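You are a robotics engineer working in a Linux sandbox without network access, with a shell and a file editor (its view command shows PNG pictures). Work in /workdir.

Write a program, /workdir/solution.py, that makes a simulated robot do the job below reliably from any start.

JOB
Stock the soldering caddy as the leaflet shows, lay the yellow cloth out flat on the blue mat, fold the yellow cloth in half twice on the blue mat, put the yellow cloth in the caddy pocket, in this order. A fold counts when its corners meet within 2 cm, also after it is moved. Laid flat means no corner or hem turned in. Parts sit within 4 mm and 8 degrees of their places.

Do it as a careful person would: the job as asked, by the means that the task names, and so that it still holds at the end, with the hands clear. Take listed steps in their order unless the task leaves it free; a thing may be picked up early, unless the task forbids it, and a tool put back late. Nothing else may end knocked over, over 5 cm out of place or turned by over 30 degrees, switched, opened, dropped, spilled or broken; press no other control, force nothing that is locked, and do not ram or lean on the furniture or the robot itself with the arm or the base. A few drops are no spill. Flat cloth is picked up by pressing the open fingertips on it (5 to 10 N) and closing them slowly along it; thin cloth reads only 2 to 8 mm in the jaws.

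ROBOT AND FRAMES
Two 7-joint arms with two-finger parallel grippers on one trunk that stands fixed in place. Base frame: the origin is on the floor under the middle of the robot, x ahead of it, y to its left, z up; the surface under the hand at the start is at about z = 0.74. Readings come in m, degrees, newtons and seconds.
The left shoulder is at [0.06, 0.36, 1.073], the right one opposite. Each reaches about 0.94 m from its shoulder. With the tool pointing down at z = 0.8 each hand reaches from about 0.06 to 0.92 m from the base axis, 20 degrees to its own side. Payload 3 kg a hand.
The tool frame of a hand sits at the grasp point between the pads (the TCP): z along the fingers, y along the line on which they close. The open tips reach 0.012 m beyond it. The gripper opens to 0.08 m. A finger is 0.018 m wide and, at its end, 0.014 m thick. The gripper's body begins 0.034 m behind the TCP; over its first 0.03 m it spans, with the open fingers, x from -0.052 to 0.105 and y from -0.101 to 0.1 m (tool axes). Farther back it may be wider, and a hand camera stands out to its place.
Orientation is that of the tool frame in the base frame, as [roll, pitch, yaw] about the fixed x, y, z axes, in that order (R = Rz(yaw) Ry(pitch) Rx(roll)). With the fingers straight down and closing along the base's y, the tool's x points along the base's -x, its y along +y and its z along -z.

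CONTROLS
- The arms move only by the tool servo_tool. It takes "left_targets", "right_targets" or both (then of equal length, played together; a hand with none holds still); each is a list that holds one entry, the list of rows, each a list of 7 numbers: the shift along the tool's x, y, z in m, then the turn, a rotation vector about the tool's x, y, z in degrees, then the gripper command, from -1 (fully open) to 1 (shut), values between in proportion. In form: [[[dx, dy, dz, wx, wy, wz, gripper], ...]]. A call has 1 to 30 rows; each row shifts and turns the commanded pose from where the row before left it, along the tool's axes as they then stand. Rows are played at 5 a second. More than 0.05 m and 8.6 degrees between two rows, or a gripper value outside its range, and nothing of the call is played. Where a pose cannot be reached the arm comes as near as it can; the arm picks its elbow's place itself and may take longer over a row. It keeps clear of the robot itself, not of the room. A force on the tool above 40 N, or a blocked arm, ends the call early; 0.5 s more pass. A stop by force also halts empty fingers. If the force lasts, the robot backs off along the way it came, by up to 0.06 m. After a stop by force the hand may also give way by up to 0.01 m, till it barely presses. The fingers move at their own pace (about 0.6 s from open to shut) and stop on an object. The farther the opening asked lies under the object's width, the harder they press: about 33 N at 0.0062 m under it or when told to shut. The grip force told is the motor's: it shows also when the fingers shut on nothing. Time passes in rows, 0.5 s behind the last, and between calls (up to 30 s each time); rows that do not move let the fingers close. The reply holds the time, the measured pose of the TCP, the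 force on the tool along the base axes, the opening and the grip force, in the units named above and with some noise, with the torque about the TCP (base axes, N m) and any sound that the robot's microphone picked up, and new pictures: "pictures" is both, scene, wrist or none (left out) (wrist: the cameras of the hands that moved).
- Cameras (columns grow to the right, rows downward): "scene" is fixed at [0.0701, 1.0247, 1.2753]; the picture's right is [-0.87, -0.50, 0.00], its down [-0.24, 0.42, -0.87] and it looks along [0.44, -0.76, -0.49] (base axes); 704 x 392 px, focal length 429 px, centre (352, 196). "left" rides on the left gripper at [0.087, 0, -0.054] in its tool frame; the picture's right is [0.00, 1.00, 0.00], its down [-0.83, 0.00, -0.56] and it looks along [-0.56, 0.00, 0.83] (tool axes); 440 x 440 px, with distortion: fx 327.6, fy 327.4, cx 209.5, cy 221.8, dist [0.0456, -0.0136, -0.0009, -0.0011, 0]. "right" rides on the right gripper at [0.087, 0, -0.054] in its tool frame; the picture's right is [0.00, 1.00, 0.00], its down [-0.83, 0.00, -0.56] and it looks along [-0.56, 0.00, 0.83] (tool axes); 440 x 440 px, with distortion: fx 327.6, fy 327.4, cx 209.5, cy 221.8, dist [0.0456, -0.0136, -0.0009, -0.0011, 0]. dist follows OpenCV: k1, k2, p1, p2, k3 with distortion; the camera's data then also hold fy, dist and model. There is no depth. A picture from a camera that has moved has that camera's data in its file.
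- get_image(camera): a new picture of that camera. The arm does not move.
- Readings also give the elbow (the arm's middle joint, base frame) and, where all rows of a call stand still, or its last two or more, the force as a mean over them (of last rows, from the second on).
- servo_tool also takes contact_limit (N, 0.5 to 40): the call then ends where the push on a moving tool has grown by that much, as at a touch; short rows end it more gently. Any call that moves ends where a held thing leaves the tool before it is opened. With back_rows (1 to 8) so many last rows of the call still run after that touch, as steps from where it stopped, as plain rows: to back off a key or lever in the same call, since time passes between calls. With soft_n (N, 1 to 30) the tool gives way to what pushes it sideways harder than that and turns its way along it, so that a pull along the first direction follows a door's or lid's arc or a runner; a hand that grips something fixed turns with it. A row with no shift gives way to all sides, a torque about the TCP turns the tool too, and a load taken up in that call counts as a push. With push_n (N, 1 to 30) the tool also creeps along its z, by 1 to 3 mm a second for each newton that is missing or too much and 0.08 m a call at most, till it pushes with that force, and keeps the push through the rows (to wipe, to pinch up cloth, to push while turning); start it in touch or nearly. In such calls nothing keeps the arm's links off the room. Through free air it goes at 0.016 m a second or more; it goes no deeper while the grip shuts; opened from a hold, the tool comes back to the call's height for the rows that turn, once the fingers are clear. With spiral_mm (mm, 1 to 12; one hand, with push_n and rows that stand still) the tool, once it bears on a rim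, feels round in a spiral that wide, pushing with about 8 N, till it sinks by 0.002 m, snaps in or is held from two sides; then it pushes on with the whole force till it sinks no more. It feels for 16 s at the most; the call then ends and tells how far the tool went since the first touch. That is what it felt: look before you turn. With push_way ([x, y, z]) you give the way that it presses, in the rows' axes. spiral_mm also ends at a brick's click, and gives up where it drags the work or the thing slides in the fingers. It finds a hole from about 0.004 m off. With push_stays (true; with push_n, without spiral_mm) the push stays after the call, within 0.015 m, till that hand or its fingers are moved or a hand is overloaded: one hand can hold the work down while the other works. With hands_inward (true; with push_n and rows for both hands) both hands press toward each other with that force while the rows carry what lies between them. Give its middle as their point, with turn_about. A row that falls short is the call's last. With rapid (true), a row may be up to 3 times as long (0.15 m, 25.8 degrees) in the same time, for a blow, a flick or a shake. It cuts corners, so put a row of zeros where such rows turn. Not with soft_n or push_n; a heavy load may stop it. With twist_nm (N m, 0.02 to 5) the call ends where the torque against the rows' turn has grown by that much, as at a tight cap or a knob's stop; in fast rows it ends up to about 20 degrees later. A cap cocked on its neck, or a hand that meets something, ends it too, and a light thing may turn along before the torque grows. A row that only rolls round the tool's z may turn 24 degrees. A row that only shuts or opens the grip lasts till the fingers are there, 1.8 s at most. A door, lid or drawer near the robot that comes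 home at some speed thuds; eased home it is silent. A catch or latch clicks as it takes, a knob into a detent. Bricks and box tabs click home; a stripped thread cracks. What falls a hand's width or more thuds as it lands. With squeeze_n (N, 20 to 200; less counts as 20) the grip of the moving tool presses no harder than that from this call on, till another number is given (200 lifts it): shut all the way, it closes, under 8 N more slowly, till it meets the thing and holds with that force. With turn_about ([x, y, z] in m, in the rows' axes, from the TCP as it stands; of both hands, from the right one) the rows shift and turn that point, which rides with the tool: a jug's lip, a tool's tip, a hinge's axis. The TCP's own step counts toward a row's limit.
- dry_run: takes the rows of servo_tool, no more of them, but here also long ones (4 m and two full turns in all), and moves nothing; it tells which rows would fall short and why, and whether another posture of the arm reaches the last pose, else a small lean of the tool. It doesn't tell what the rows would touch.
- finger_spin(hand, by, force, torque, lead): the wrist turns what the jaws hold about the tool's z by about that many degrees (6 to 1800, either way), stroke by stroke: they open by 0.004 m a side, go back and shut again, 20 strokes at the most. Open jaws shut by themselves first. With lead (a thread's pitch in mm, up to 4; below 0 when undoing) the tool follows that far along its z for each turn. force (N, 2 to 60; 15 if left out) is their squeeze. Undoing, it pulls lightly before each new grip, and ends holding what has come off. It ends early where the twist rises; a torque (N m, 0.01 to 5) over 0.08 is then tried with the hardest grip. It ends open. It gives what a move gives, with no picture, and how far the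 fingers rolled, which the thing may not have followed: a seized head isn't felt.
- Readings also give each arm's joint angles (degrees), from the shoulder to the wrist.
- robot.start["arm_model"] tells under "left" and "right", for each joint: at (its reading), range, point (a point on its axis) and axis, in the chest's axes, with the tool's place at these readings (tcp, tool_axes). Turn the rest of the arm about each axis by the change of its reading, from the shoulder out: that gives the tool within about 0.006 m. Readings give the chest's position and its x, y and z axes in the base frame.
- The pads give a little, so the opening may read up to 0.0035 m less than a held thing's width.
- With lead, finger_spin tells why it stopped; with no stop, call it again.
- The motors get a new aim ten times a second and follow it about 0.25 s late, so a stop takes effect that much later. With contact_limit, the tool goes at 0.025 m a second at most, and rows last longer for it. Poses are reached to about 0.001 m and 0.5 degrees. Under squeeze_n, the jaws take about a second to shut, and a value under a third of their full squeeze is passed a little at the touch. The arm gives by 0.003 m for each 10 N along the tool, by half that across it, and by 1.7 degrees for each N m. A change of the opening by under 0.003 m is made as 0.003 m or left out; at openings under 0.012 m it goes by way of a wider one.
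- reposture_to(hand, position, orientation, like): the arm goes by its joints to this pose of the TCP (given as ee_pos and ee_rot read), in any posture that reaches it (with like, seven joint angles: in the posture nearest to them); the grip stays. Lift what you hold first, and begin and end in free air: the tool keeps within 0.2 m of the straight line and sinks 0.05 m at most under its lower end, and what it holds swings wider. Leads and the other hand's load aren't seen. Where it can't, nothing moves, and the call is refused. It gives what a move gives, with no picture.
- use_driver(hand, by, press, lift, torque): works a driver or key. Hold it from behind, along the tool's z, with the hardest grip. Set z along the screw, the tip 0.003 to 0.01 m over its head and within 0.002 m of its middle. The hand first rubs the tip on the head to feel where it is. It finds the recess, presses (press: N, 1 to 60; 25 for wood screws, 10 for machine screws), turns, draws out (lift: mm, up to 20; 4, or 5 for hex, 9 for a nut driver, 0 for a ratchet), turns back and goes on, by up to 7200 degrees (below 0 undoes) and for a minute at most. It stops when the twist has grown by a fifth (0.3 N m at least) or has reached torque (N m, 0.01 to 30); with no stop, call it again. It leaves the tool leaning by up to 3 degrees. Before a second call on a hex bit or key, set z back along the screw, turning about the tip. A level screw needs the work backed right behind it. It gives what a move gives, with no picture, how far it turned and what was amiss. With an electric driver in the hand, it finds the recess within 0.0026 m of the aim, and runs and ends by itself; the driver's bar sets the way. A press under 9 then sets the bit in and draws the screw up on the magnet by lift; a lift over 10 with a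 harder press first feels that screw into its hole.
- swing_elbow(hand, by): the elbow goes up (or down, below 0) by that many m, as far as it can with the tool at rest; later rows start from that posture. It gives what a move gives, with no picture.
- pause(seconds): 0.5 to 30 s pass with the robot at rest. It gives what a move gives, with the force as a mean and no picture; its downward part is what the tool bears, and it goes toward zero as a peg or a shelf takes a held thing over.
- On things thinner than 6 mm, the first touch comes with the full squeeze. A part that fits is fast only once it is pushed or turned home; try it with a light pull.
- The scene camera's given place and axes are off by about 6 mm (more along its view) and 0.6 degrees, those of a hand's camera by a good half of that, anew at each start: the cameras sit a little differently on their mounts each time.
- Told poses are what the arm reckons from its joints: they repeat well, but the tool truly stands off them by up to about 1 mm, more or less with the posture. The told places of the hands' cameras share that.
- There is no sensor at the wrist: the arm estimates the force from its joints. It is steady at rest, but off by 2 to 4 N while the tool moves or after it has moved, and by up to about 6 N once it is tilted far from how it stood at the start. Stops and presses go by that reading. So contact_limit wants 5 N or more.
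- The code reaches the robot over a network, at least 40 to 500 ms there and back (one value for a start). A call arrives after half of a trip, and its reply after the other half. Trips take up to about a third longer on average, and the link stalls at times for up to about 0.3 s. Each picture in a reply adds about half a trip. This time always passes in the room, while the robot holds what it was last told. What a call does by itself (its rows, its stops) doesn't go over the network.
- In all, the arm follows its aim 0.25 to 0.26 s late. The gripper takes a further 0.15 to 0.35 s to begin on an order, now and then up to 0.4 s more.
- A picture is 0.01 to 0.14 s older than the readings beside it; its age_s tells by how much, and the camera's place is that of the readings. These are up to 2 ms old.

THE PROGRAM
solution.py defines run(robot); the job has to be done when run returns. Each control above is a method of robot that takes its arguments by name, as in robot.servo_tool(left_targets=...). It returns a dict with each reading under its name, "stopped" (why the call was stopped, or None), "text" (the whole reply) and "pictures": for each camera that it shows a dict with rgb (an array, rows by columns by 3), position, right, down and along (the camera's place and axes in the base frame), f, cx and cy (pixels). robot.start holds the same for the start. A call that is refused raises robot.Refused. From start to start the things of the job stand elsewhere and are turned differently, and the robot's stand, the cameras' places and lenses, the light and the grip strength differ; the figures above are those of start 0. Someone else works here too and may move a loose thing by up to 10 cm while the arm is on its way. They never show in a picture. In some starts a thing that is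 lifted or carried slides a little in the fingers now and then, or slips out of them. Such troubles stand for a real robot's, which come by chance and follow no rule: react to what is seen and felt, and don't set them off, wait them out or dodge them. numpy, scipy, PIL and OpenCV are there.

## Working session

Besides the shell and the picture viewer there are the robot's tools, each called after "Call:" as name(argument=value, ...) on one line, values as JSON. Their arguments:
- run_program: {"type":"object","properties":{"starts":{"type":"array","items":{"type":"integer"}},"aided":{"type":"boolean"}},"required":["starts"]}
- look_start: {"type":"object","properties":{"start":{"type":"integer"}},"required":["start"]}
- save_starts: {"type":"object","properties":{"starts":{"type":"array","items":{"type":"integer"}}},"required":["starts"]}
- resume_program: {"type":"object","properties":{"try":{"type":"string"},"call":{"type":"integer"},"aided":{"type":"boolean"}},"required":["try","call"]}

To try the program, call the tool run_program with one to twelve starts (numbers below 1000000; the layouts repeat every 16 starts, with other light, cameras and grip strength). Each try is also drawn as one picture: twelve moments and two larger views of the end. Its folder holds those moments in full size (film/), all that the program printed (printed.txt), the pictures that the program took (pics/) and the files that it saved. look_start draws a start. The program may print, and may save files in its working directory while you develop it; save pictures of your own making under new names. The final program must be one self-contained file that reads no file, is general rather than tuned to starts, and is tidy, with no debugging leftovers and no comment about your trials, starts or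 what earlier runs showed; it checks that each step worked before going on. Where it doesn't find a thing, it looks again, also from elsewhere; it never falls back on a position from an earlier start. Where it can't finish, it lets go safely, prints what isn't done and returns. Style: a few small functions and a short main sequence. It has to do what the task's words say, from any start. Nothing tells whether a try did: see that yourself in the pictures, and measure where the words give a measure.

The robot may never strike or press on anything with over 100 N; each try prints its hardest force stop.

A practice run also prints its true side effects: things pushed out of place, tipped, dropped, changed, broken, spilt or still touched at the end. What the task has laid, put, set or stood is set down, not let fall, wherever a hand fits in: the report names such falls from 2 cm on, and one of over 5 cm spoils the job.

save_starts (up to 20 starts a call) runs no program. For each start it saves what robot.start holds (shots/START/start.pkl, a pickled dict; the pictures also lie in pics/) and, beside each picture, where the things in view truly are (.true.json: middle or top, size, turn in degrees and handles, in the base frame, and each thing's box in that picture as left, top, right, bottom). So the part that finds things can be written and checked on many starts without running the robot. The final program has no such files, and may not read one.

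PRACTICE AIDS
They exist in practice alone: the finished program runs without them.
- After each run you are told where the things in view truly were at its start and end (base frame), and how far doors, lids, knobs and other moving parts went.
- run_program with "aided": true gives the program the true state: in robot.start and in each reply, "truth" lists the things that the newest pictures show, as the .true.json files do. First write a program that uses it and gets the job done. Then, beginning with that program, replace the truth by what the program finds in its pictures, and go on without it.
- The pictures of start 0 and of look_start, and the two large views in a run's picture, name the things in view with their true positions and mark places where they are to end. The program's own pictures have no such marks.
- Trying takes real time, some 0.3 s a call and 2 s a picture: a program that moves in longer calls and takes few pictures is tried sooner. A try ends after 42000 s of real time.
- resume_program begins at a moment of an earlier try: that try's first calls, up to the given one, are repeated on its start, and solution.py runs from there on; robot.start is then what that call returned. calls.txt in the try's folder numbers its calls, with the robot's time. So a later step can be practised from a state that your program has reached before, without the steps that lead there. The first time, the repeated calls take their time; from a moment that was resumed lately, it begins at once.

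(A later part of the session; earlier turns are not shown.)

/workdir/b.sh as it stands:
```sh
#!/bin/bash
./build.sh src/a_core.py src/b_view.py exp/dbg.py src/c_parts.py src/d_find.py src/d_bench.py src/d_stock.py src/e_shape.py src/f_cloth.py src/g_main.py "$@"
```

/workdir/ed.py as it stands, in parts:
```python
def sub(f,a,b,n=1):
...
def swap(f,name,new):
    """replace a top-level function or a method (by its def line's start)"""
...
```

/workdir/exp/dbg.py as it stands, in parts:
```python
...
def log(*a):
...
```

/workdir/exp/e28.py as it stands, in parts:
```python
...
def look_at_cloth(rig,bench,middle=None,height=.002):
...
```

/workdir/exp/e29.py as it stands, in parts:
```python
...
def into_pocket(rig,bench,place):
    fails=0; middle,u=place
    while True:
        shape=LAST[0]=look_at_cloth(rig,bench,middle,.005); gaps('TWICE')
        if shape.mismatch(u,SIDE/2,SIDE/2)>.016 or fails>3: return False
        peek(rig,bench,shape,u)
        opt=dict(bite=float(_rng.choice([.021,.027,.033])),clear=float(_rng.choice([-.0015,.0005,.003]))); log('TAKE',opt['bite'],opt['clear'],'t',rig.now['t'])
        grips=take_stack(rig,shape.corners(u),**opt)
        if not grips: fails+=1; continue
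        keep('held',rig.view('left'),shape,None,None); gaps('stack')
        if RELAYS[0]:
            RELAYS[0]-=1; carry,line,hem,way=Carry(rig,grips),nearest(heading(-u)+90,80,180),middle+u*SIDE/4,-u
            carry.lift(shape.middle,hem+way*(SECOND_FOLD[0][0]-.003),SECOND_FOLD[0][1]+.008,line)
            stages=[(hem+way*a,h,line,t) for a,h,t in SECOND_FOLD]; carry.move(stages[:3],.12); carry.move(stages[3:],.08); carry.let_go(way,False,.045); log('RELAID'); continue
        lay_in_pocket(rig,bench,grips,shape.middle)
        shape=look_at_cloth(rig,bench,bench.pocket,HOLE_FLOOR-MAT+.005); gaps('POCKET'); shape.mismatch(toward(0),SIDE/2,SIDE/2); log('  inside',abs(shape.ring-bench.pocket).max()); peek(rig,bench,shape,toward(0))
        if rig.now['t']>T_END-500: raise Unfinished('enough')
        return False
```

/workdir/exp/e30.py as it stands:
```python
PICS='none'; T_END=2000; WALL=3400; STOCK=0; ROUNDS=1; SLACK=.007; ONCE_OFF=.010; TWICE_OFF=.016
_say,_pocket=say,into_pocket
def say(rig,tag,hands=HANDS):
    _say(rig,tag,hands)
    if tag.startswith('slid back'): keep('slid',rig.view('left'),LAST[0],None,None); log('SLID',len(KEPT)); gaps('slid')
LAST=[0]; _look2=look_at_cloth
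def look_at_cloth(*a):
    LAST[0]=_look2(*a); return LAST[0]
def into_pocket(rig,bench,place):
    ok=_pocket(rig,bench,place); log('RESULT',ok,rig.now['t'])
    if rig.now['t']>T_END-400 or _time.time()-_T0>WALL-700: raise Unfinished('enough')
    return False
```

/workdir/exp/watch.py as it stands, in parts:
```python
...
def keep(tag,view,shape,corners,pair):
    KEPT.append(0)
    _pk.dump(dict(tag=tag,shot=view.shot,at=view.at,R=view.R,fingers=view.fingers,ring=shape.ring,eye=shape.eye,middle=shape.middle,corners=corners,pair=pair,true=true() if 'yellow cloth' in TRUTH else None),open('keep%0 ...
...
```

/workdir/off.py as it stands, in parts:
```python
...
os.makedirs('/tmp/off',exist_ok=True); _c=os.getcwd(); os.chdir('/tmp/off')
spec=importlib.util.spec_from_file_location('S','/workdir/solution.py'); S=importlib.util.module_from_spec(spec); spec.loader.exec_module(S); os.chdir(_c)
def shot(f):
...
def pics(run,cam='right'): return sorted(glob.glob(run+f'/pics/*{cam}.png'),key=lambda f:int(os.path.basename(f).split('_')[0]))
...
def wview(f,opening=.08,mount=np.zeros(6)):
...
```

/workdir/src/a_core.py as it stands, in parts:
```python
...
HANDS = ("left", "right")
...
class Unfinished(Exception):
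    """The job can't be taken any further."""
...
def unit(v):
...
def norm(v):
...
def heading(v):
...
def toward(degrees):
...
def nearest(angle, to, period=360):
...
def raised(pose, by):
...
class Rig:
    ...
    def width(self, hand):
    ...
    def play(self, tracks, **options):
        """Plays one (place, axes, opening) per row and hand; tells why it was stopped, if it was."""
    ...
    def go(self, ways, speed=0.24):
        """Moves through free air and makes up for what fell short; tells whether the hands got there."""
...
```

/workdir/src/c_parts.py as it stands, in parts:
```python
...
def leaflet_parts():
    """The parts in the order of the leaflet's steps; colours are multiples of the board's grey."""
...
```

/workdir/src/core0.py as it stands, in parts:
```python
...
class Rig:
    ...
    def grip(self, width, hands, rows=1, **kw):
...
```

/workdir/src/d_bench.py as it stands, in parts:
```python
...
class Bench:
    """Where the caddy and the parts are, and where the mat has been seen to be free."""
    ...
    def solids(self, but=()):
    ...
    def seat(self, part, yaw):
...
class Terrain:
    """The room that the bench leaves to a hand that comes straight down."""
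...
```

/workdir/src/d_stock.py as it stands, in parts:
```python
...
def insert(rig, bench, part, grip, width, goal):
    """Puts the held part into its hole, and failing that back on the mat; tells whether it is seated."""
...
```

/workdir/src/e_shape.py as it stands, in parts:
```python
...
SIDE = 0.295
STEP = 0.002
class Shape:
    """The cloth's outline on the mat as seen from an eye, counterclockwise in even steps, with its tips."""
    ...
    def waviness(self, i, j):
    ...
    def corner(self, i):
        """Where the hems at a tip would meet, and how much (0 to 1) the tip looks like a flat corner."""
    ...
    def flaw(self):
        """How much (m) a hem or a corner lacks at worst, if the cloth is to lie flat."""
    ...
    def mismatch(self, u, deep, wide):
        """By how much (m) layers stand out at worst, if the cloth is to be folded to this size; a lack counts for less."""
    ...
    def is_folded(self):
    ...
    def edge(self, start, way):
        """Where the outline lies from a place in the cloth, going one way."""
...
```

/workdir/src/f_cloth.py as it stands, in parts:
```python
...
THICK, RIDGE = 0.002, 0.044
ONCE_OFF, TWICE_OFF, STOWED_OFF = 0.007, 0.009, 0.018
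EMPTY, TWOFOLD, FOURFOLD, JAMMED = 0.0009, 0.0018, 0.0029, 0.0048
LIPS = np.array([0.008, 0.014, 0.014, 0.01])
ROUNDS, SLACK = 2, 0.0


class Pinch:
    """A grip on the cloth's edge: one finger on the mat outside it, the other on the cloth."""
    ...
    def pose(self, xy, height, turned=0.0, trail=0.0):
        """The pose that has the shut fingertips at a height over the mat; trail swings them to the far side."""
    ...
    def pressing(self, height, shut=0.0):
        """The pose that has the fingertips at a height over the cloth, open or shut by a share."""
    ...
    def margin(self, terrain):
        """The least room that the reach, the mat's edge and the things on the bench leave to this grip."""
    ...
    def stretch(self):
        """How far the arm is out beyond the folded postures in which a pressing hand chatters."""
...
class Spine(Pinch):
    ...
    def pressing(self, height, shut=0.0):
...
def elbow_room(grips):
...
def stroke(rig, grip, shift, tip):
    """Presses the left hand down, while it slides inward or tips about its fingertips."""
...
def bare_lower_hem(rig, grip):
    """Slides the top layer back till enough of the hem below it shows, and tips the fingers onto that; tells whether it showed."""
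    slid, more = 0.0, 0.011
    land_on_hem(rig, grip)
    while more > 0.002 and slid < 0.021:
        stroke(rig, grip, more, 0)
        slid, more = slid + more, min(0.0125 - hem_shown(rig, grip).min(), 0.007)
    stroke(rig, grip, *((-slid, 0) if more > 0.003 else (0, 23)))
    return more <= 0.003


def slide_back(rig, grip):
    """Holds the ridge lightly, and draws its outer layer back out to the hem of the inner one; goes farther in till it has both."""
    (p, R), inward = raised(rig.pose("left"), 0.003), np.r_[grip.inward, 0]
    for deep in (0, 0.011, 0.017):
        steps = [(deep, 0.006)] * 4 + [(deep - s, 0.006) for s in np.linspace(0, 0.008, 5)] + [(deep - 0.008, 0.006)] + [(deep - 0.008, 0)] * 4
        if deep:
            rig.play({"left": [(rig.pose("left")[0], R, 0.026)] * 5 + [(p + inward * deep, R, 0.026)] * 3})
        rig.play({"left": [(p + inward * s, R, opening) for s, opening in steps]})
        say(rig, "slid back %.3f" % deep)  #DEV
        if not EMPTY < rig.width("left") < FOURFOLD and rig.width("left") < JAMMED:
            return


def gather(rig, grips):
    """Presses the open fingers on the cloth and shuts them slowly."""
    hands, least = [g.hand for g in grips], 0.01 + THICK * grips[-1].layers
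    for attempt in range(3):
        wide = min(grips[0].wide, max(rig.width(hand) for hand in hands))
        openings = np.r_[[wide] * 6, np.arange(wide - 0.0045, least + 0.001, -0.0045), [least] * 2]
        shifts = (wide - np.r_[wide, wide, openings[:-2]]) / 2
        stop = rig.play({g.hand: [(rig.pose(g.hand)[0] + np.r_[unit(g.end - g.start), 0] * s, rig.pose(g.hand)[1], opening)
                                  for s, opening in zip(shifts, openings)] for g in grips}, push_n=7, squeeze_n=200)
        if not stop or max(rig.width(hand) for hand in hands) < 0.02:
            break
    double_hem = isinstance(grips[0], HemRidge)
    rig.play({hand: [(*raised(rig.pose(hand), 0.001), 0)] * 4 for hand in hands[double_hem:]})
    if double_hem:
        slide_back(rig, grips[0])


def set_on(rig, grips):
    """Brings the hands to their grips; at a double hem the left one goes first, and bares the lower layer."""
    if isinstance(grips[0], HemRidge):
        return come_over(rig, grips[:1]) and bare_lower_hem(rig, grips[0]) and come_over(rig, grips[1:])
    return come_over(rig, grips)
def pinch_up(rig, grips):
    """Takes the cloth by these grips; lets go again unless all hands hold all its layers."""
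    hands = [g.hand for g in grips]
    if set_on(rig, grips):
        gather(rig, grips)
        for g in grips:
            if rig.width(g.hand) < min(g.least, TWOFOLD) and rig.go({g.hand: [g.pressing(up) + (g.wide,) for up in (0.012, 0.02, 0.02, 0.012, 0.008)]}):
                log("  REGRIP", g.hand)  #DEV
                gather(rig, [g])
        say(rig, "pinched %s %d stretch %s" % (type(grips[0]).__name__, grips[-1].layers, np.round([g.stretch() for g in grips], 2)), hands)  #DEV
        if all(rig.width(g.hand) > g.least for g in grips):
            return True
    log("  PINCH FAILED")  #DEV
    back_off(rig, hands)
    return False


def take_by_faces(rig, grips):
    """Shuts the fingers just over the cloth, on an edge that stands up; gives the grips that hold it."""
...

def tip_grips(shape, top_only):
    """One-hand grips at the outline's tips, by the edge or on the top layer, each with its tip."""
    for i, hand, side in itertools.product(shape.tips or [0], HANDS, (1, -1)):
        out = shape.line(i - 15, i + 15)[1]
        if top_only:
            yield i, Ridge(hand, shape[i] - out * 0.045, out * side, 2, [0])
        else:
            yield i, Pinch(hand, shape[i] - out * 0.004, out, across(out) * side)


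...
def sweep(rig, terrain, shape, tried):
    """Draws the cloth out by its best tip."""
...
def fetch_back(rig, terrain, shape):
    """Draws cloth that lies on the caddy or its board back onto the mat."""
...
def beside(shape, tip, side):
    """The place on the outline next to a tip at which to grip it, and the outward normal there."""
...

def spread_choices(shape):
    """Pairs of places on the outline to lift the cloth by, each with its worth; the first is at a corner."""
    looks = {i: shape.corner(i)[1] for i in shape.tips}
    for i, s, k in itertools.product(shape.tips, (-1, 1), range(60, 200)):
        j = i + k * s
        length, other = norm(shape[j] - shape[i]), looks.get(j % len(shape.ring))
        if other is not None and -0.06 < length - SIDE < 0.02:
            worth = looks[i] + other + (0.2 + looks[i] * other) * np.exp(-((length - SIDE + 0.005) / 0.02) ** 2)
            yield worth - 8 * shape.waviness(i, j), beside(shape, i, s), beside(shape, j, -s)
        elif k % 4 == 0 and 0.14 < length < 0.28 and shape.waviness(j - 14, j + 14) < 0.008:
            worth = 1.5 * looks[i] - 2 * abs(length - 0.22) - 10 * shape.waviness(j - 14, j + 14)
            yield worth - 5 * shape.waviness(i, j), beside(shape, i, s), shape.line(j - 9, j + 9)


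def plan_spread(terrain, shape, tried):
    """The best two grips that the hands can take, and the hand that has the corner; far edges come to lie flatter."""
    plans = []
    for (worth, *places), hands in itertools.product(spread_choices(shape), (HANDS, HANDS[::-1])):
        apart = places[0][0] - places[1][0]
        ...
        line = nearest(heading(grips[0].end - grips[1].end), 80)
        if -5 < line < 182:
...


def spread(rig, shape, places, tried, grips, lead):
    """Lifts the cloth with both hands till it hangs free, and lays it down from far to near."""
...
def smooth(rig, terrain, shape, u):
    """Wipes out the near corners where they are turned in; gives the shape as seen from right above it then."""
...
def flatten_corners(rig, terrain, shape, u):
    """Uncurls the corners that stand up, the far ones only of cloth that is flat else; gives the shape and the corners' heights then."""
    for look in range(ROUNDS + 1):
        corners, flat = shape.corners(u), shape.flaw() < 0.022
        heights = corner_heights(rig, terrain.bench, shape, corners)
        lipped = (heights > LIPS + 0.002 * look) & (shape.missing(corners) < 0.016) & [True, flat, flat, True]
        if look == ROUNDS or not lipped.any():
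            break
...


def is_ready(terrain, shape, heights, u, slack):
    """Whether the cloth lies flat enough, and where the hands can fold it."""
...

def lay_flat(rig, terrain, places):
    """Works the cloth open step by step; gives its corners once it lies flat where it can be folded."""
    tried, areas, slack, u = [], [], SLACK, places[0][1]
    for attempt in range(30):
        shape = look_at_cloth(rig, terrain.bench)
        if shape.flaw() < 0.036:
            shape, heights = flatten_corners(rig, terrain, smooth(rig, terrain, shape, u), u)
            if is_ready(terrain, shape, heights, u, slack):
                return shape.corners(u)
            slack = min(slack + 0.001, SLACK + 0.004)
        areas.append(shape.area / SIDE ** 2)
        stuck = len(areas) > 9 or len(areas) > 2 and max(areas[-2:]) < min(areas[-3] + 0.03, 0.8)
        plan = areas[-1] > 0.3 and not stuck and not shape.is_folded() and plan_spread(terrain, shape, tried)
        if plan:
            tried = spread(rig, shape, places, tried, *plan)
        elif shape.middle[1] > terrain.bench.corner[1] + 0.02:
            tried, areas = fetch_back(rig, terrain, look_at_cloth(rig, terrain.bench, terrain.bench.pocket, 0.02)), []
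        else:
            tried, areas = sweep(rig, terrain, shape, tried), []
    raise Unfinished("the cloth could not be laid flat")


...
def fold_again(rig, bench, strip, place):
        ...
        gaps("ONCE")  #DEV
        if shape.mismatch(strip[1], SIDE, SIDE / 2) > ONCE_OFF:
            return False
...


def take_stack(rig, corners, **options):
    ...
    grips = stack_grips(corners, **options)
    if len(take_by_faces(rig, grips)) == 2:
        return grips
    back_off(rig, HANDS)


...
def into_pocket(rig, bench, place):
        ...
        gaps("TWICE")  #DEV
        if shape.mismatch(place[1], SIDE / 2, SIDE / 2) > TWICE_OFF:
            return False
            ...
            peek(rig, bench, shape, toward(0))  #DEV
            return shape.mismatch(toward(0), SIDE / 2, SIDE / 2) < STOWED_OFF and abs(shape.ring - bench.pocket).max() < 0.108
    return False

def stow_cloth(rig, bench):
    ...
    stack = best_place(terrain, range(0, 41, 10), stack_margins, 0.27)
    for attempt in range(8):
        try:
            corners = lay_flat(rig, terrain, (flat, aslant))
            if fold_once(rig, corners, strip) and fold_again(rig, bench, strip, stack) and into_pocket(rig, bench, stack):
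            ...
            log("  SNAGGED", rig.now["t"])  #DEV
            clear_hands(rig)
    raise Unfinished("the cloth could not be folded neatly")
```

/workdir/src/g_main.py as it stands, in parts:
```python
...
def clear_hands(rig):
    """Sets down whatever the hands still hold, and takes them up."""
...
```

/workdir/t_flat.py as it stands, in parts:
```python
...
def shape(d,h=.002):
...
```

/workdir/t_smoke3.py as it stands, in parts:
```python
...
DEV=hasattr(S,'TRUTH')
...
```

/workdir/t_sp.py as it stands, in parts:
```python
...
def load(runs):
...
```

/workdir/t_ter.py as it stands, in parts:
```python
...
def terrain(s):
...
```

```bash
cd /workdir && cp src/f_cloth.py src/f_cloth_050.py && cat ed.py && cat > /tmp/e1.py <<'E'
import sys; sys.path.insert(0,'/workdir')
from ed import *
F='src/f_cloth.py'
swap(F,'def spread_choices(','''def spread_choices(shape):
    """Pairs of places on the outline to lift the cloth by, each with its worth; the first is at a corner, at best both are."""
    looks = {i: shape.corner(i)[1] for i in shape.tips}
    for i, s, k in itertools.product(shape.tips, (-1, 1), range(60, 200)):
        j = i + k * s
        length, other = norm(shape[j] - shape[i]), looks.get(j % len(shape.ring))
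        if other is not None and -0.06 < length - SIDE < 0.015:
            doubt = 40 * shape.waviness(i, j) + 30 * abs(k * STEP - SIDE) + 200 * max(length - 0.29, 0)
            odds = np.exp(0.6 * (looks[i] + other) + 1.5 * shape.area / SIDE ** 2 - 0.2 - doubt)
            yield 3.5 * odds / (1 + odds) - 0.3, beside(shape, i, s), beside(shape, j, -s)
        elif k % 4 == 0 and 0.14 < length < 0.28 and shape.waviness(j - 14, j + 14) < 0.008:
            worth = 1.5 * looks[i] - 2 * abs(length - 0.22) - 10 * shape.waviness(j - 14, j + 14)
            yield worth - 5 * shape.waviness(i, j), beside(shape, i, s), shape.line(j - 9, j + 9)
''')
swap(F,'def plan_spread(','''def plan_spread(terrain, shape, tried, least):
    """The best two grips that the hands can take, and the hand that has the corner; open cloth lies flatter if taken by a far edge."""
    plans, far = [], np.interp(shape.area / SIDE ** 2, [0.8, 0.88], [0.3, 2])
    for (worth, *places), hands in itertools.product(spread_choices(shape), (HANDS, HANDS[::-1])):
        apart = places[0][0] - places[1][0]
        grips = sorted((Pinch(h, *place, apart * s) for h, place, s in zip(hands, places, (-1, 1))), key=lambda g: g.hand)
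        line = nearest(heading(grips[0].end - grips[1].end), 80)
        if -5 < line < 182:
            worth -= abs(line - 90) / 400 + sum(0.25 * (norm(g.point - p) < 0.05) for g in grips for p in tried)
            worth += 0.15 * (hands[0] == "left") + far * all(g.normal @ toward(line - 90) > 0 for g in grips)
            plans.append((worth + 2 * sum(min(g.stretch(), 0) for g in grips), grips, hands[0]))
    for worth, grips, lead in sorted(plans, key=lambda plan: -plan[0]):
        if worth > least and min(g.margin(terrain) for g in grips) > -0.003 and elbow_room(grips) > 0.068:
            log("  plan", worth, lead, np.array([g.point for g in grips]), elbow_room(grips))  #DEV
            return grips, lead
''')
E
python3 /tmp/e1.py; cat off.py | head -30; cat > t_pl7.py <<'E'
# new planner on the saved states
from off import *
import pickle,collections,time
L=[]; S.log=lambda *a:L.append(a)
D=pickle.load(open('v/states.pkl','rb')); C=collections.Counter(); W=[]; t0=time.time()
def kind(g,c):
    if g is None: return 'sweep'
    d=S.norm(g[:,None]-c[None]); i=d.argmin(1); d=d.min(1)
    return 'pair' if d.max()<.03 and (i[0]-i[1])%2 and S.norm(g[0]-g[1])>.2 else 'diag' if d.max()<.03 else 'one' if d.min()<.03 else 'none'
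for run,d in list(D.items())[int(sys.argv[1])::2]:
    b=S.Bench(d['caddy'],S.leaflet_parts(),[wview(pics('runs/048_start736','left')[1])]); b.free=d['free'].copy()
    for p in b.parts: p.pose=b.seat(p,90)
    ter=S.Terrain(b,b.solids(),10)
    for r in d['rows'][::2]:
        sh=S.Shape(r['pts'],r['eye']); c=r['c'][:,:2]
        if r['open']>.87 or sh.area<.3*S.SIDE**2 or sh.is_folded(): continue
        p=S.plan_spread(ter,sh,[],-.3); k=kind(p and np.array([g.point for g in p[0]]),c); C['old',kind(r['plan'],c)]+=1; C['new',k]+=1
        if p: W.append((L[-1][1],k,min(g.stretch() for g in p[0])))
print(sorted(C.items()),time.time()-t0)
for a,b in((-.3,.3),(.3,.7),(.7,1.1),(1.1,1.5),(1.5,2),(2,9)): print(a,b,dict(collections.Counter(k for w,k,s in W if a<=w<b)))
print('stretch<.05',np.mean([s<.05 for w,k,s in W]))
E
./b.sh exp/watch.py exp/e30.py; (python3 t_pl7.py 0 > /tmp/a0 &  python3 t_pl7.py 1 > /tmp/a1; wait); cat /tmp/a0 /tmp/a1
```

```text
def sub(f,a,b,n=1):
    s=open(f).read(); assert s.count(a)>=1,(f,a); assert n==0 or s.count(a)==n,(f,a,s.count(a)); open(f,'w').write(s.replace(a,b))
def swap(f,name,new):
    """replace a top-level function or a method (by its def line's start)"""
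    import re
    s=open(f).read(); i=s.index(name); i=s.rfind('\n',0,i)+1; ind=len(s[i:])-len(s[i:].lstrip(' '))
    m=re.search(r'\n+(?= {0,%d}[^ \n])'%ind,s[i:]); j=i+m.start() if m else len(s.rstrip('\n'))
    open(f,'w').write(s[:i]+new.strip('\n')+s[j:])
# offline helpers: load solution.py as a module, load saved pictures as shots
import json,glob,os,cv2,numpy as np,importlib.util,sys
os.makedirs('/tmp/off',exist_ok=True); _c=os.getcwd(); os.chdir('/tmp/off')
spec=importlib.util.spec_from_file_location('S','/workdir/solution.py'); S=importlib.util.module_from_spec(spec); spec.loader.exec_module(S); os.chdir(_c)
def shot(f):
    j=json.load(open(f[:-3]+'json')); d={k:(np.array(v) if isinstance(v,list) else v) for k,v in j.items()}
    d['rgb']=np.ascontiguousarray(cv2.imread(f)[:,:,::-1]); return d
def view(f): return S.View(shot(f),np.zeros(6))
def start_truth(s):
    T={}
    for f in glob.glob(f'/workdir/shots/{s%16}/pics/*.true.json'):
        d=json.load(open(f)); d=d if isinstance(d,list) else d.get('things',d)
        for t in d: T[t['name']]=t
    return T
def pics(run,cam='right'): return sorted(glob.glob(run+f'/pics/*{cam}.png'),key=lambda f:int(os.path.basename(f).split('_')[0]))
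def grid(ims,cols,out='/workdir/v/m.png'):
    ims=list(ims)
    while len(ims)%cols: ims.append(ims[0]*0)
    cv2.imwrite(out,np.vstack([np.hstack(ims[i:i+cols]) for i in range(0,len(ims),cols)]))
def wview(f,opening=.08,mount=np.zeros(6)):
    s=shot(f); C=np.c_[s['right'],s['down'],s['along']]; T=np.array([[0,1,0],[-.829,0,-.559],[-.559,0,.829]]).T
    R=S.Rotation.from_matrix(C@T.T).as_matrix(); p=s['position']-R@S.LENS
    v=S.View(s,mount,p+S.fingers(opening)@R.T); v.tool=(p,R); return v
def draw(v,solids,im=None,k=2,col=(0,255,255)):
    if im is None: im=cv2.resize(v.shot['rgb'][:,:,::-1],None,fx=k,fy=k,interpolation=cv2.INTER_CUBIC)
    for c in solids: cv2.polylines(im,[cv2.convexHull(np.int32(((v.pixels(c)+.5)*k-.5)*16))],True,col,1,cv2.LINE_AA,shift=4)
    return im
2115 solution.py
[(('new', 'diag'), 4), (('new', 'none'), 20), (('new', 'one'), 53), (('new', 'pair'), 28), (('new', 'sweep'), 3), (('old', 'diag'), 9), (('old', 'none'), 22), (('old', 'one'), 55), (('old', 'pair'), 7), (('old', 'sweep'), 15)] 12.542025327682495
-0.3 0.3 {'one': 8, 'none': 9, 'pair': 1}
0.3 0.7 {'none': 6, 'one': 11, 'pair': 2, 'diag': 1}
0.7 1.1 {'one': 9, 'pair': 2, 'diag': 2, 'none': 4}
1.1 1.5 {'one': 11, 'diag': 1, 'pair': 3, 'none': 1}
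1.5 2 {'pair': 5, 'one': 9}
2 9 {'pair': 15, 'one': 5}
stretch<.05 0.6
[(('new', 'diag'), 5), (('new', 'none'), 19), (('new', 'one'), 53), (('new', 'pair'), 37), (('new', 'sweep'), 7), (('old', 'diag'), 9), (('old', 'none'), 24), (('old', 'one'), 52), (('old', 'pair'), 15), (('old', 'sweep'), 21)] 13.320803880691528
-0.3 0.3 {'none': 3, 'one': 7, 'pair': 2}
0.3 0.7 {'one': 10, 'none': 5}
0.7 1.1 {'none': 4, 'one': 9, 'pair': 4, 'diag': 4}
1.1 1.5 {'one': 14, 'pair': 6, 'none': 1, 'diag': 1}
1.5 2 {'one': 10, 'pair': 7, 'none': 5}
2 9 {'pair': 18, 'one': 3, 'none': 1}
stretch<.05 0.543859649122807
```

```bash
cd /workdir && python3 t_g5.py TWICE 048 049 050 | cut -c1-90 | awk '$3<45' | awk 'NR%1==0' | head -75; python3 t_sp.py 048 049 050 | tail -6
```

```text
049756 3D  8 xy  4  mis  3.2 ex [2 1 3 1] miss [4 4 2 5] area 1.014 top 15
049760 3D 11 xy  8  mis  4.6 ex [5 0 3 1] miss [5 3 2 3] area 1.022 top 15
049760 3D 11 xy  8  mis  5.0 ex [5 3 4 0] miss [7 3 4 4] area 1.027 top 18
049760 3D 11 xy  9  mis  4.6 ex [5 3 4 1] miss [6 3 4 4] area 1.028 top 19
049761 3D 11 xy  7  mis  4.6 ex [2 5 0 2] miss [4 4 2 6] area 1.019 top 15
049761 3D 11 xy  7  mis  4.9 ex [-1  5  1  2] miss [5 4 2 6] area 1.009 top 18
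049761 3D 11 xy  7  mis  4.9 ex [1 5 2 2] miss [5 4 1 6] area 1.015 top 15
049761 3D 11 xy  7  mis  4.9 ex [2 5 1 2] miss [5 4 2 6] area 1.022 top 14
049761 3D 11 xy  8  mis  5.0 ex [-2  5  1  2] miss [5 5 2 5] area 1.005 top 19
048744 3D 13 xy 12  mis  5.5 ex [ 6  1  5 -1] miss [7 4 4 5] area 1.021 top 22
048737 3D 15 xy 14  mis  4.3 ex [ 3 -1  4  0] miss [3 3 3 7] area 1.006 top 20
049756 3D 15 xy 12  mis  5.2 ex [3 5 3 4] miss [5 7 3 6] area 1.033 top 21
049760 3D 15 xy  8  mis  4.1 ex [4 0 3 0] miss [4 2 2 2] area 1.019 top 15
049760 3D 15 xy 12  mis  5.1 ex [3 2 5 2] miss [7 3 3 6] area 1.027 top 21
049761 3D 15 xy 13  mis  7.7 ex [3 8 1 4] miss [6 6 2 5] area 1.037 top 19
048751 3D 16 xy 13  mis  5.8 ex [ 3  6 -2  6] miss [7 9 3 8] area 1.012 top 26
050768 3D 16 xy 15  mis  4.3 ex [3 4 3 0] miss [ 5  5  5 12] area 1.014 top 23
050771 3D 16 xy 10  mis  6.4 ex [ 6  0  4 -2] miss [3 4 3 9] area 1.015 top 25
049759 3D 17 xy  5  mis  3.2 ex [3 2 2 2] miss [5 4 3 2] area 1.022 top 18
049759 3D 17 xy  6  mis  2.8 ex [3 2 3 1] miss [5 4 3 3] area 1.024 top 18
049759 3D 17 xy 17  mis  8.5 ex [2 8 1 0] miss [6 5 8 7] area 1.019 top 28
049762 3D 17 xy 14  mis  5.2 ex [5 0 2 1] miss [6 3 1 3] area 1.019 top 18
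048744 3D 18 xy 17  mis  3.8 ex [4 1 3 0] miss [7 4 4 7] area 1.008 top 17
050772 3D 18 xy 13  mis  5.2 ex [ 4  3  5 -1] miss [4 7 4 5] area 1.024 top 22
050772 3D 18 xy 15  mis  4.9 ex [ 4 -1  5  0] miss [ 5  5  1 12] area 1.001 top 20
048736 3D 19 xy 15  mis  3.7 ex [4 4 1 0] miss [5 5 2 9] area 1.012 top 17
048739 3D 19 xy 16  mis  6.2 ex [ 6  4  4 -1] miss [8 7 6 7] area 1.017 top 27
048743 3D 19 xy 12  mis  3.7 ex [1 3 4 0] miss [3 3 4 3] area 1.012 top 18
048743 3D 19 xy 12  mis  4.5 ex [ 4  3  4 -1] miss [5 2 4 4] area 1.019 top 18
048747 3D 19 xy 18  mis  6.0 ex [ 6  1  6 -2] miss [ 5  3  3 10] area 1.020 top 30
048751 3D 19 xy 16  mis  5.0 ex [5 5 5 1] miss [4 5 7 8] area 1.027 top 24
049759 3D 19 xy  6  mis  2.9 ex [3 2 3 2] miss [5 3 2 4] area 1.022 top 19
049759 3D 19 xy  8  mis  2.5 ex [2 2 2 2] miss [5 5 3 2] area 1.023 top 19
050766 3D 19 xy 18  mis  4.5 ex [ 4  1 -4 -5] miss [ 5  3  4 11] area 0.960 top 29
048736 3D 20 xy 16  mis  3.8 ex [3 4 1 1] miss [6 5 2 8] area 1.012 top 17
049758 3D 20 xy 10  mis  3.4 ex [ 3  2  3 -2] miss [5 2 4 3] area 1.010 top 20
049762 3D 20 xy 15  mis  3.7 ex [4 2 1 0] miss [6 5 1 3] area 1.014 top 21
049762 3D 20 xy 15  mis  4.7 ex [4 1 5 1] miss [4 2 3 7] area 1.021 top 20
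048746 3D 21 xy 16  mis  5.2 ex [2 5 4 1] miss [8 2 5 7] area 1.016 top 30
048746 3D 21 xy 16  mis  5.5 ex [4 6 3 0] miss [6 2 5 5] area 1.028 top 30
049756 3D 21 xy 20  mis  7.2 ex [7 4 5 1] miss [6 7 6 4] area 1.041 top 19
049758 3D 21 xy 10  mis  4.8 ex [5 0 2 1] miss [5 2 1 3] area 1.020 top 21
048739 3D 22 xy 19  mis  6.0 ex [6 4 2 0] miss [9 5 8 9] area 1.008 top 28
048744 3D 22 xy 21  mis  2.7 ex [ 1  1 -1  2] miss [8 4 4 6] area 0.995 top 18
048750 3D 22 xy 16  mis  5.6 ex [3 1 6 2] miss [6 3 3 4] area 1.022 top 29
049756 3D 22 xy 21  mis  6.8 ex [5 7 5 0] miss [6 9 8 4] area 1.034 top 20
049758 3D 22 xy 11  mis  4.0 ex [4 0 2 1] miss [5 2 1 3] area 1.015 top 21
049762 3D 22 xy 18  mis  3.1 ex [3 0 3 0] miss [6 4 1 4] area 1.009 top 23
049762 3D 22 xy 21  mis  4.3 ex [4 2 2 0] miss [6 4 2 3] area 1.018 top 24
050765 3D 22 xy 21  mis  4.5 ex [ 4  4  4 -1] miss [ 5  7  4 11] area 1.014 top 23
050770 3D 22 xy 18  mis  4.3 ex [4 1 3 1] miss [5 5 1 7] area 1.018 top 23
050772 3D 22 xy 13  mis  4.2 ex [ 3  2  4 -3] miss [4 2 4 4] area 1.010 top 24
048747 3D 23 xy 21  mis  6.0 ex [6 1 1 1] miss [ 6  5  0 10] area 1.007 top 38
048750 3D 23 xy 17  mis  7.6 ex [5 1 8 0] miss [4 3 3 6] area 1.035 top 28
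049758 3D 24 xy 23  mis  3.8 ex [4 2 3 0] miss [4 4 2 6] area 1.016 top 19
048749 3D 25 xy 13  mis  3.9 ex [ 4  0  4 -2] miss [7 7 2 6] area 1.000 top 24
049758 3D 25 xy 23  mis  3.8 ex [4 1 2 1] miss [5 4 2 4] area 1.018 top 18
050764 3D 26 xy 19  mis  4.5 ex [4 4 3 0] miss [5 9 3 5] area 1.023 top 23
048741 3D 27 xy 26  mis  8.6 ex [9 4 3 0] miss [16  5  3  9] area 1.021 top 26
049763 3D 27 xy 23  mis  6.5 ex [ 6 -1  6 -3] miss [3 6 4 5] area 1.012 top 31
050766 3D 27 xy 18  mis  8.4 ex [ 5 -3  8  0] miss [8 7 4 8] area 1.006 top 26
048741 3D 28 xy 27  mis  6.2 ex [3 6 3 1] miss [15  5  1  7] area 1.016 top 28
050771 3D 29 xy 20  mis  9.5 ex [ 3 10  0  4] miss [6 3 3 8] area 1.031 top 22
049753 3D 30 xy 29  mis 18.7 ex [ 1 19 12 10] miss [ 2  7 18 12] area 1.078 top 30
049763 3D 30 xy 29  mis 11.4 ex [11  0  6  0] miss [ 4 14  8  5] area 1.037 top 29
048751 3D 31 xy 29  mis 15.2 ex [-1 15 11  9] miss [ 3  6 16  8] area 1.062 top 30
048749 3D 32 xy 32  mis 14.7 ex [ 15 -13  12  -9] miss [ 4  6  1 12] area 0.984 top 35
050770 3D 35 xy 33  mis  7.5 ex [8 2 6 2] miss [7 1 2 7] area 1.047 top 26
048737 3D 36 xy 35  mis 13.3 ex [13  6  2  3] miss [13  5  6 12] area 1.046 top 20
048749 3D 38 xy 35  mis 11.1 ex [ 0 11 -1  1] miss [ 2  4 11  6] area 1.003 top 30
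048741 3D 39 xy 39  mis 16.6 ex [-1 17 14  9] miss [ 2  4 15 11] area 1.080 top 31
049758 3D 39 xy 38  mis  8.0 ex [-17  -3   5  -6] miss [24  6  7  6] area 0.871 top 34
048737 3D 42 xy 41  mis 22.1 ex [22  1 13  0] miss [11  5  6 13] area 1.078 top 27
049756 3D 42 xy 42  mis  9.5 ex [ 7 10  6  0] miss [ 5 12  6  5] area 1.045 top 23
050764 3D 42 xy 42  mis  7.5 ex [8 4 2 0] miss [9 6 7 9] area 1.014 top 27
stretch -0.3 -0.15 0 force stops 0
stretch -0.15 -0.1 9 force stops 5
stretch -0.1 -0.05 26 force stops 11
stretch -0.05 0 62 force stops 13
stretch 0 0.05 109 force stops 6
stretch 0.05 1 467 force stops 5
```

```bash
cd /workdir && cat > /tmp/e2.py <<'E'
import sys; sys.path.insert(0,'/workdir')
from ed import *
F='src/f_cloth.py'
sub(F,'''ONCE_OFF, TWICE_OFF, STOWED_OFF = 0.007, 0.009, 0.018
EMPTY, TWOFOLD, FOURFOLD, JAMMED = 0.0009, 0.0018, 0.0029, 0.0048
LIPS = np.array([0.008, 0.014, 0.014, 0.01])
ROUNDS, SLACK = 2, 0.0
''','''FOLDED_OFF, STOWED_OFF = 0.007, 0.01
EMPTY, TWOFOLD, FOURFOLD, JAMMED = 0.0009, 0.0018, 0.0029, 0.0075
LIPS = np.array([0.005, 0.013, 0.013, 0.009])
HURRY, TIME_UP = 3000, 6500
''')
sub(F,'''    stroke(rig, grip, *((-slid, 0) if more > 0.003 else (0, 23)))
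''','''    stroke(rig, grip, *((-slid, 0) if more > 0.003 else (0, 23)))
    grip.start, grip.end, grip.R = rig.pose("left")[0][:2], rig.pose("left")[0][:2], rig.pose("left")[1]
''')
swap(F,'def slide_back(','''def slide_back(rig, grip):
    """Holds the ridge lightly, and draws its outer layer back out to the hem of the inner one; goes in again if it has lost that."""
    (p, R), inward, light = raised(rig.pose("left"), 0.002), np.r_[grip.inward, 0], rig.width("left") + 0.003
    for start, end, opening in ((0, -0.008, light), (-0.008, -0.004, 0.009), (-0.004, 0, 0.009)):
        steps = [(start, opening)] * 4 + [(s, opening) for s in np.linspace(start, end, 5)] + [(end, opening)] + [(end, 0)] * 4
        rig.play({"left": [(p + inward * s, R, opening) for s, opening in steps]})
        say(rig, "slid back %.3f" % end)  #DEV
        if rig.width("left") > FOURFOLD:
            return
''')
swap(F,'def gather(','''def gather(rig, grips):
    """Presses the open fingers on the cloth and shuts them slowly; an arm that would chatter presses by its own give."""
    hands, least = [g.hand for g in grips], 0.01 + THICK * grips[-1].layers
    push, give = {"push_n": 7}, 0
    if min(g.stretch() for g in grips) < 0.015:
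        push, give = {}, 0.0018
        for g in grips:
            rig.play({g.hand: [g.pressing(height) + (g.wide,) for height in np.arange(0.007, -0.004, -0.001)]}, contact_limit=6)
            log("  touched", g.hand, (rig.pose(g.hand)[0] - g.pressing(0)[0])[2], rig.now[g.hand + "_ft_force"])  #DEV
    for attempt in range(3):
        wide = min(grips[0].wide, max(rig.width(hand) for hand in hands))
        openings = np.r_[[wide] * 6, np.arange(wide - 0.0045, least + 0.001, -0.0045), [least] * 2]
        shifts = (wide - np.r_[wide, wide, openings[:-2]]) / 2
        stop = rig.play({g.hand: [(rig.pose(g.hand)[0] + np.r_[unit(g.end - g.start) * s, -give], rig.pose(g.hand)[1], opening)
                                  for s, opening in zip(shifts, openings)] for g in grips}, squeeze_n=200, **push)
        if not push: say(rig, "  gathered", hands)  #DEV
        if not stop or max(rig.width(hand) for hand in hands) < 0.02:
            break
    rig.play({hand: [(*raised(rig.pose(hand), 0.001), 0)] * 4 for hand in hands})
    if isinstance(grips[0], HemRidge): say(rig, "shut inside")  #DEV
''')
sub(F,'''            if rig.width(g.hand) < min(g.least, TWOFOLD) and rig.go(''','''            if rig.width(g.hand) < g.least and rig.go(''')
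sub(F,'''                gather(rig, [g])
''','''                gather(rig, [g])
        if isinstance(grips[0], HemRidge) and rig.width("left") > FOURFOLD:
            slide_back(rig, grips[0])
''')
sub(F,'''    if len(take_by_faces(rig, grips)) == 2:
''','''    if len(take_by_faces(rig, grips)) == 2 and max(rig.width(hand) for hand in HANDS) < JAMMED:
''')
sub(F,'''    for look in range(ROUNDS + 1):''','''    for look in range(4):''')
sub(F,'''(heights > LIPS + 0.002 * look)''','''(heights > LIPS + min(0.001 * look, 0.002) + leeway(rig))''')
sub(F,'''if look == ROUNDS or not''','''if look == 3 or not''')
swap(F,'def lay_flat(','''def lay_flat(rig, terrain, places):
    """Works the cloth open step by step; gives its corners once it lies flat where it can be folded."""
    tried, areas, slack, u = [], [], 0.0, places[0][1]
    while rig.now["t"] < TIME_UP:
        shape = look_at_cloth(rig, terrain.bench)
        if shape.flaw() < 0.036:
            shape, heights = flatten_corners(rig, terrain, smooth(rig, terrain, shape, u), u)
            if is_ready(terrain, shape, heights, u, slack + leeway(rig)):
                return shape.corners(u)
            slack = min(slack + 0.001, 0.004)
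        areas.append(shape.area / SIDE ** 2)
        stuck = len(areas) > 2 and max(areas[-2:]) < min(areas[-3] + 0.03, 0.8)
        plan = areas[-1] > 0.3 and len(areas) < 10 and not shape.is_folded() and plan_spread(terrain, shape, tried, 1.1 if stuck else -0.1)
        if plan:
            tried = spread(rig, shape, places, tried, *plan)
        elif shape.middle[1] > terrain.bench.corner[1] + 0.02:
            tried, areas = fetch_back(rig, terrain, look_at_cloth(rig, terrain.bench, terrain.bench.pocket, 0.02)), []
        else:
            tried, areas = sweep(rig, terrain, shape, tried), []
    raise Unfinished("the time ran out before the cloth was folded neatly")
''')
sub(F,'''def tip_grips(''','''def leeway(rig):
    """What the checks of the cloth let pass beyond their limits; it grows as the time runs out."""
    return np.interp(rig.now["t"], [HURRY, TIME_UP], [0, 0.018])


def tip_grips(''')
sub(F,'> ONCE_OFF:','> FOLDED_OFF + leeway(rig):')
sub(F,'> TWICE_OFF:','> FOLDED_OFF + leeway(rig):')
sub(F,'''            return shape.mismatch(toward(0), SIDE / 2, SIDE / 2) < STOWED_OFF and abs(shape.ring - bench.pocket).max() < 0.108
''','''            inside = abs(shape.ring - bench.pocket).max() < 0.108
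            return inside and shape.mismatch(toward(0), SIDE / 2, SIDE / 2) < STOWED_OFF + leeway(rig)
''')
sub(F,'''    for attempt in range(8):
        try:
            corners = lay_flat''','''    while True:
        try:
            corners = lay_flat''')
sub(F,'''            clear_hands(rig)
    raise Unfinished("the cloth could not be folded neatly")''','''            clear_hands(rig)''')
E
python3 /tmp/e2.py; grep -n "keep_off" -A14 src/c_parts.py src/d_bench.py src/b_view.py | grep -A14 "def keep_off"; cat exp/e28.py | head -8; cat t_smoke3.py | head -50
```

```text
src/d_bench.py:89:    def keep_off(self, p, R):
src/d_bench.py-90-        """The place, drawn back as far as it takes to keep the gripper's body off the things on the bench."""
src/d_bench.py-91-        places, palm = p + np.arange(0, 0.3, 0.005)[:, None] * [-1, 0, 0.3], PALM_SKIN @ R.T - 0.003 * UP
src/d_bench.py-92-        q = next((q for q in places if self.room(q + palm).min() > 0.003), p)  #DEV
src/d_bench.py-93-        if norm(q - p) > 0.001 and p[2] < MAT + 0.06: log("  KEPT OFF", p, q - p)  #DEV
src/d_bench.py-94-        return next((q for q in places if self.room(q + palm).min() > 0.003), p)
PICS='none'; T_STOCK=800; WALL=9300; KEPT=[]
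import pickle as _pk
_look,_advance,_flat,_heights=look_at_cloth,advance,lay_flat,corner_heights
def keep(tag,view,shape,corners,pair):
    KEPT.append(dict(tag=tag,shot=view.shot,at=view.at,R=view.R,fingers=view.fingers,ring=shape.ring,eye=shape.eye,middle=shape.middle,corners=corners,pair=pair,true=true()))
    _pk.dump(KEPT[-1],open('keep%03d.pkl'%len(KEPT),'wb'))
def peek(rig,bench,shape,u):
    c=shape.corners(u); out=unit(c[1]-SHOULDER['right'][:2])
# smoke test of the cloth chain with a synthetic cloth; reports the least room per calling function. args: start (of run 039)
from fake import *
import inspect,collections,warnings; warnings.simplefilter('ignore')
ST=int(sys.argv[1]); L=ST%16; rng=np.random.default_rng(ST); FREE=pickle.load(open('v/free.pkl','rb'))[ST]
T=start_truth(L); bc=T['caddy board']['centre']; c=(np.array([bc[0],bc[1]+.035,.772]),np.eye(3)); C=np.array(bc[:2])-[.185,.25]
W={'poly':C+[.2,-.2]+np.array([[0,.06],[.07,0],[.02,-.08],[-.06,-.03]])}
DEV=hasattr(S,'TRUTH')
def setc(poly,own,z=[.745]*4):
    W['poly']=poly; W['z']=np.array(z)
    if DEV: S.TRUTH['yellow cloth']={'own_corners':np.c_[own,z].tolist(),'lies_open':1,'top_z':.75}
ROOM=collections.defaultdict(lambda:[9,9,9]); TER=[]
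class F(Fake):
    def get_image(s,camera):
        p=np.array(s.n[camera+'_ee_pos']); R=Ro.from_euler('xyz',s.n[camera+'_ee_rot'],degrees=True).as_matrix()
        d=dict(position=p+R@S.LENS,right=R@[0,1,0],down=R@[-.829,0,-.559],along=R@[-.559,0,.829],f=327.,cx=215.,cy=220.,rgb=np.zeros((440,440,3),np.uint8)+np.uint8([60,100,140]))
        v=S.View(d,np.zeros(6)); P=np.c_[W['poly'],[.742]*4]; cv2.fillPoly(d['rgb'],[np.int32(v.pixels(P)*16)],(220,180,10),shift=4)
        for i in range(4):
            if W['z'][i]>.746:
                a,b=S.unit(P[i-1]-P[i])*.02,S.unit(P[(i+1)%4]-P[i])*.02
                cv2.fillPoly(d['rgb'],[np.int32(v.pixels(np.array([P[i]+a,P[i]+b,P[i]+(a+b)*.25+[0,0,W['z'][i]-.742]]))*16)],(220,180,10),shift=4)
        for f in p+S.fingers(s.n[camera+'_grip_width'])@R.T: cv2.fillConvexPoly(d['rgb'],cv2.convexHull(np.int32(v.pixels(f))),(20,20,20))
        if inspect.stack()[2][3]=='corner_heights': cv2.imwrite('/workdir/v/low_%s.png'%camera,d['rgb'][:,:,::-1])
        return {'pictures':{camera:d}}
    def servo_tool(s,**k):
        who=[f[3] for f in inspect.stack() if f[3] in('uncurl','corner_heights','take_stack','lay_in_pocket','drape','spread','sweep','wipe','pinch_up','look_at_cloth','fetch_back')]
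        if TER and who:
            at={h:(np.array(s.n[h+'_ee_pos']),Ro.from_euler('xyz',s.n[h+'_ee_rot'],degrees=True)) for h in S.HANDS}; op={h:s.n[h+'_grip_width'] for h in S.HANDS}
            for i in range(len(next(v for n,v in k.items() if n.endswith('targets'))[0])):
                for h in S.HANDS:
                    if h+'_targets' in k: r=k[h+'_targets'][0][i]; p,R=at[h]; at[h]=p+R.apply(r[:3]),R*Ro.from_rotvec(r[3:6],degrees=True); op[h]=(1-r[6])*.04
                P={h:(p,R.as_matrix()) for h,(p,R) in at.items()}
                now=[min(TER[0].room_for_hand(S.raised(P[h],.003),op[h]) for h in P),S.arms_apart(P['left'],P['right']),min(S.reach_left(h,*P[h]) for h in P)]
                ROOM[who[-1]]=np.minimum(ROOM[who[-1]],now)
        return super().servo_tool(**k)
r=F(L,[]); del r.start['truth']; r.n.pop('truth'); setc(W['poly'],W['poly'])
def mb(rig):
    b=S.Bench(c,S.leaflet_parts(),[rig.view('left')]); b.grey=np.array([90.,90,90]); b.free=FREE.copy(); b.note=lambda v:v; return b
S.meet_bench=mb
def st(rig,b):
    for p in b.parts: p.pose=b.seat(p,90)
    rig.travel('left',S.above(c[0],.3),S.tool(-60)); rig.travel('right',*S.RIGHT_REST)
    TER.append(S.Terrain(b,b.solids(),10))
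S.stock=st; S.STOCK=1; S.T_END=900
def wrap(name,after,before=None):
    f=getattr(S,name)
    def g(*a):
        if before: before(*a)
        x=f(*a); after(*a); return x
    setattr(S,name,g)
loose=lambda *a: setc(*[C+[.2,-.2]+np.array([[.1,.14],[.1,-.14],[-.1,-.05],[-.12,.14]])]*2)
```

```bash
cd /workdir && cat > exp/e31.py <<'E'
PICS='none'; T_END=3200; WALL=6000; STOCK=1
_pocket=into_pocket
def into_pocket(rig,bench,place):
    ok=_pocket(rig,bench,place); log('RESULT',ok,rig.now['t'])
    if ok and (rig.now['t']>T_END-900 or _time.time()-_T0>WALL-1800): return True
    return False
E
sed -i 's/^    KEPT.append(0)$/    KEPT.append(0)\n    if tag=="low": return/' exp/watch.py
./b.sh exp/watch.py exp/e31.py && sed -n 50,80p t_smoke3.py; (timeout 280 python3 t_smoke3.py 641 2>&1 | tail -22 & timeout 280 python3 t_smoke3.py 646 2>&1 | tail -22; wait); grep -c touched /tmp/off/log.txt
```

```text
2121 solution.py
loose=lambda *a: setc(*[C+[.2,-.2]+np.array([[.1,.14],[.1,-.14],[-.1,-.05],[-.12,.14]])]*2)
wrap('sweep',loose); wrap('fetch_back',loose)
wrap('spread',lambda rig,sh,place,*a: setc(*[S.corners_of(*place[0],.295,.295)]*2,.74+rng.choice([.003,.013,.018],4)))
wrap('uncurl',lambda *a: setc(W['poly'],W['poly'],np.where(rng.random(4)<.5,.743,W['z'])))
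def draped(rig,grips,hem,way,*a):
    if grips[-1].layers==1: u=S.across(way); k=S.corners_of(hem+way*.07,u,.295,.145)
    else: k=S.corners_of(hem+way*.07,way,.146,.146)
    setc(k,k)
N=[0]
def pk(rig,b,g,c):
    N[0]+=1; k=S.corners_of(b.pocket,S.toward(2),.147+.03*(N[0]==1),.147); setc(k,k)
wrap('lay_in_pocket',pk); wrap('drape',draped)
_w=S.Rig.width
S.Rig.width=lambda s,h: 0.0 if inspect.stack()[2][3]=='take_by_faces' and rng.random()<.2 else _w(s,h)
S.run(r); print(ST,r.calls,r.n['t'],{k:np.round(np.array(v)*1000).astype(int).tolist() for k,v in ROOM.items()})
if DEV: print('\n'.join(l[:170] for l in open('/tmp/off/log.txt').read().split('\n') if l.startswith(('HEIGHTS','  gate','Trace','  File','  KEPT')) or 'Error' in l or len(sys.argv)>2)[-1500:])
st done 6.4
stow_cloth done 553.7
641 213 553.7 {'look_at_cloth': [55, 60, 4], 'sweep': [25, 312, 144], 'spread': [14, 142, 17], 'corner_heights': [168, 424, 129], 'uncurl': [36, 148, 54], 'pinch_up': [12, 78, 109], 'drape': [22, 86, 5], 'take_stack': [70, 60, 124], 'lay_in_pocket': [3, 60, 34], 'fetch_back': [25, 136, 32]}
HEIGHTS 2 [12, 12, 16, 12] true [13, 13, 18, 13] t 92.5
HEIGHTS 4 [2, 2, 16, 2] true [3, 3, 18, 3] t 147.6
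HEIGHTS 6 [1, 2, 1, 2] true [3, 3, 3, 3] t 181.5
  gate 0.001 [0.0003, 0.0012, 0.0015, 0.0014] [0.001, 0.0025, 0.001, 0.0015] 0.0 0.026000000536441803
HEIGHTS 12 [2, 12, 16, 1] true [3, 13, 18, 3] t 387.2
HEIGHTS 14 [2, 2, 16, 2] true [3, 3, 18, 3] t 421.1
HEIGHTS 16 [2, 2, 16, 2] true [3, 3, 18, 3] t 455.0
HEIGHTS 18 [2, 2, 1, 2] true [3, 3, 3, 3] t 488.9
  gate 0.0014 [0.0004, 0.0014, 0.0014, 0.0006] [0.0015, 0.0015, 0.001, 0.0015] 0.0 0.026000000536441803
st done 5.4
stow_cloth done 607.7
646 239 607.7 {'look_at_cloth': [65, 61, 10], 'sweep': [25, 312, 160], 'spread': [56, 126, 4], 'corner_heights': [195, 302, 67], 'uncurl': [32, 119, 26], 'pinch_up': [28, 78, 33], 'drape': [12, 74, 5], 'take_stack': [86, 61, 52], 'lay_in_pocket': [3, 60, 43], 'fetch_back': [25, 123, 70]}
HEIGHTS 2 [12, 12, 16, 12] true [13, 13, 18, 13] t 92.5
HEIGHTS 4 [2, 2, 16, 2] true [3, 3, 18, 3] t 147.6
HEIGHTS 6 [1, 2, 1, 2] true [3, 3, 3, 3] t 181.5
  gate 0.001 [0.0003, 0.0012, 0.0015, 0.0014] [0.001, 0.0025, 0.001, 0.0015] 0.0 0.026000000536441803
HEIGHTS 12 [2, 12, 16, 1] true [3, 13, 18, 3] t 387.2
HEIGHTS 14 [2, 2, 16, 2] true [3, 3, 18, 3] t 421.1
HEIGHTS 16 [2, 2, 16, 2] true [3, 3, 18, 3] t 455.0
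HEIGHTS 18 [2, 2, 1, 2] true [3, 3, 3, 3] t 488.9
  gate 0.0014 [0.0004, 0.0014, 0.0014, 0.0006] [0.0015, 0.0015, 0.001, 0.0015] 0.0 0.026000000536441803
0
```

```bash
cd /workdir && sed 's/for g in grips) < 0.015:/for g in grips) < 0.5:/' -i solution.py && timeout 280 python3 t_smoke3.py 641 2>&1 | head -3; grep -E "touched|gathered|shut ins|slid" /tmp/off/log.txt | head -8 | cut -c1-150; ./b.sh exp/watch.py exp/e31.py
```

```text
st done 6.4
CRASH stow_cloth
641 75 193.6 {'look_at_cloth': [230, 148, 17], 'sweep': [25, 312, 144], 'spread': [-1, 142, 17], 'corner_heights': [168, 424, 129], 'uncurl': [36, 148, 54], 'pinch_up': [-1, 183, 150]}
  touched right -0.003 [0.0, 0.0, 0.1]
  gathered t 24.2 real 1 | r [0.5343, -0.1993, 0.7512] F [0.0, 0.0, 0.1] w 0.013999999999999999
  touched left -0.003 [0.0, -0.1, 0.1]
  touched right -0.003 [0.0, 0.0, 0.1]
  gathered t 56.5 real 2 | l [0.6142, -0.0492, 0.7506] F [0.0, -0.1, 0.1] w 0.012000000000000002 | r [0.6142, -0.3112, 0.7506] F [0.0, 0.0, 0.1] w 0.0
  touched left -0.003 [0.0, -0.1, 0.1]
  touched right -0.003 [0.0, 0.0, 0.1]
2121 solution.py
```

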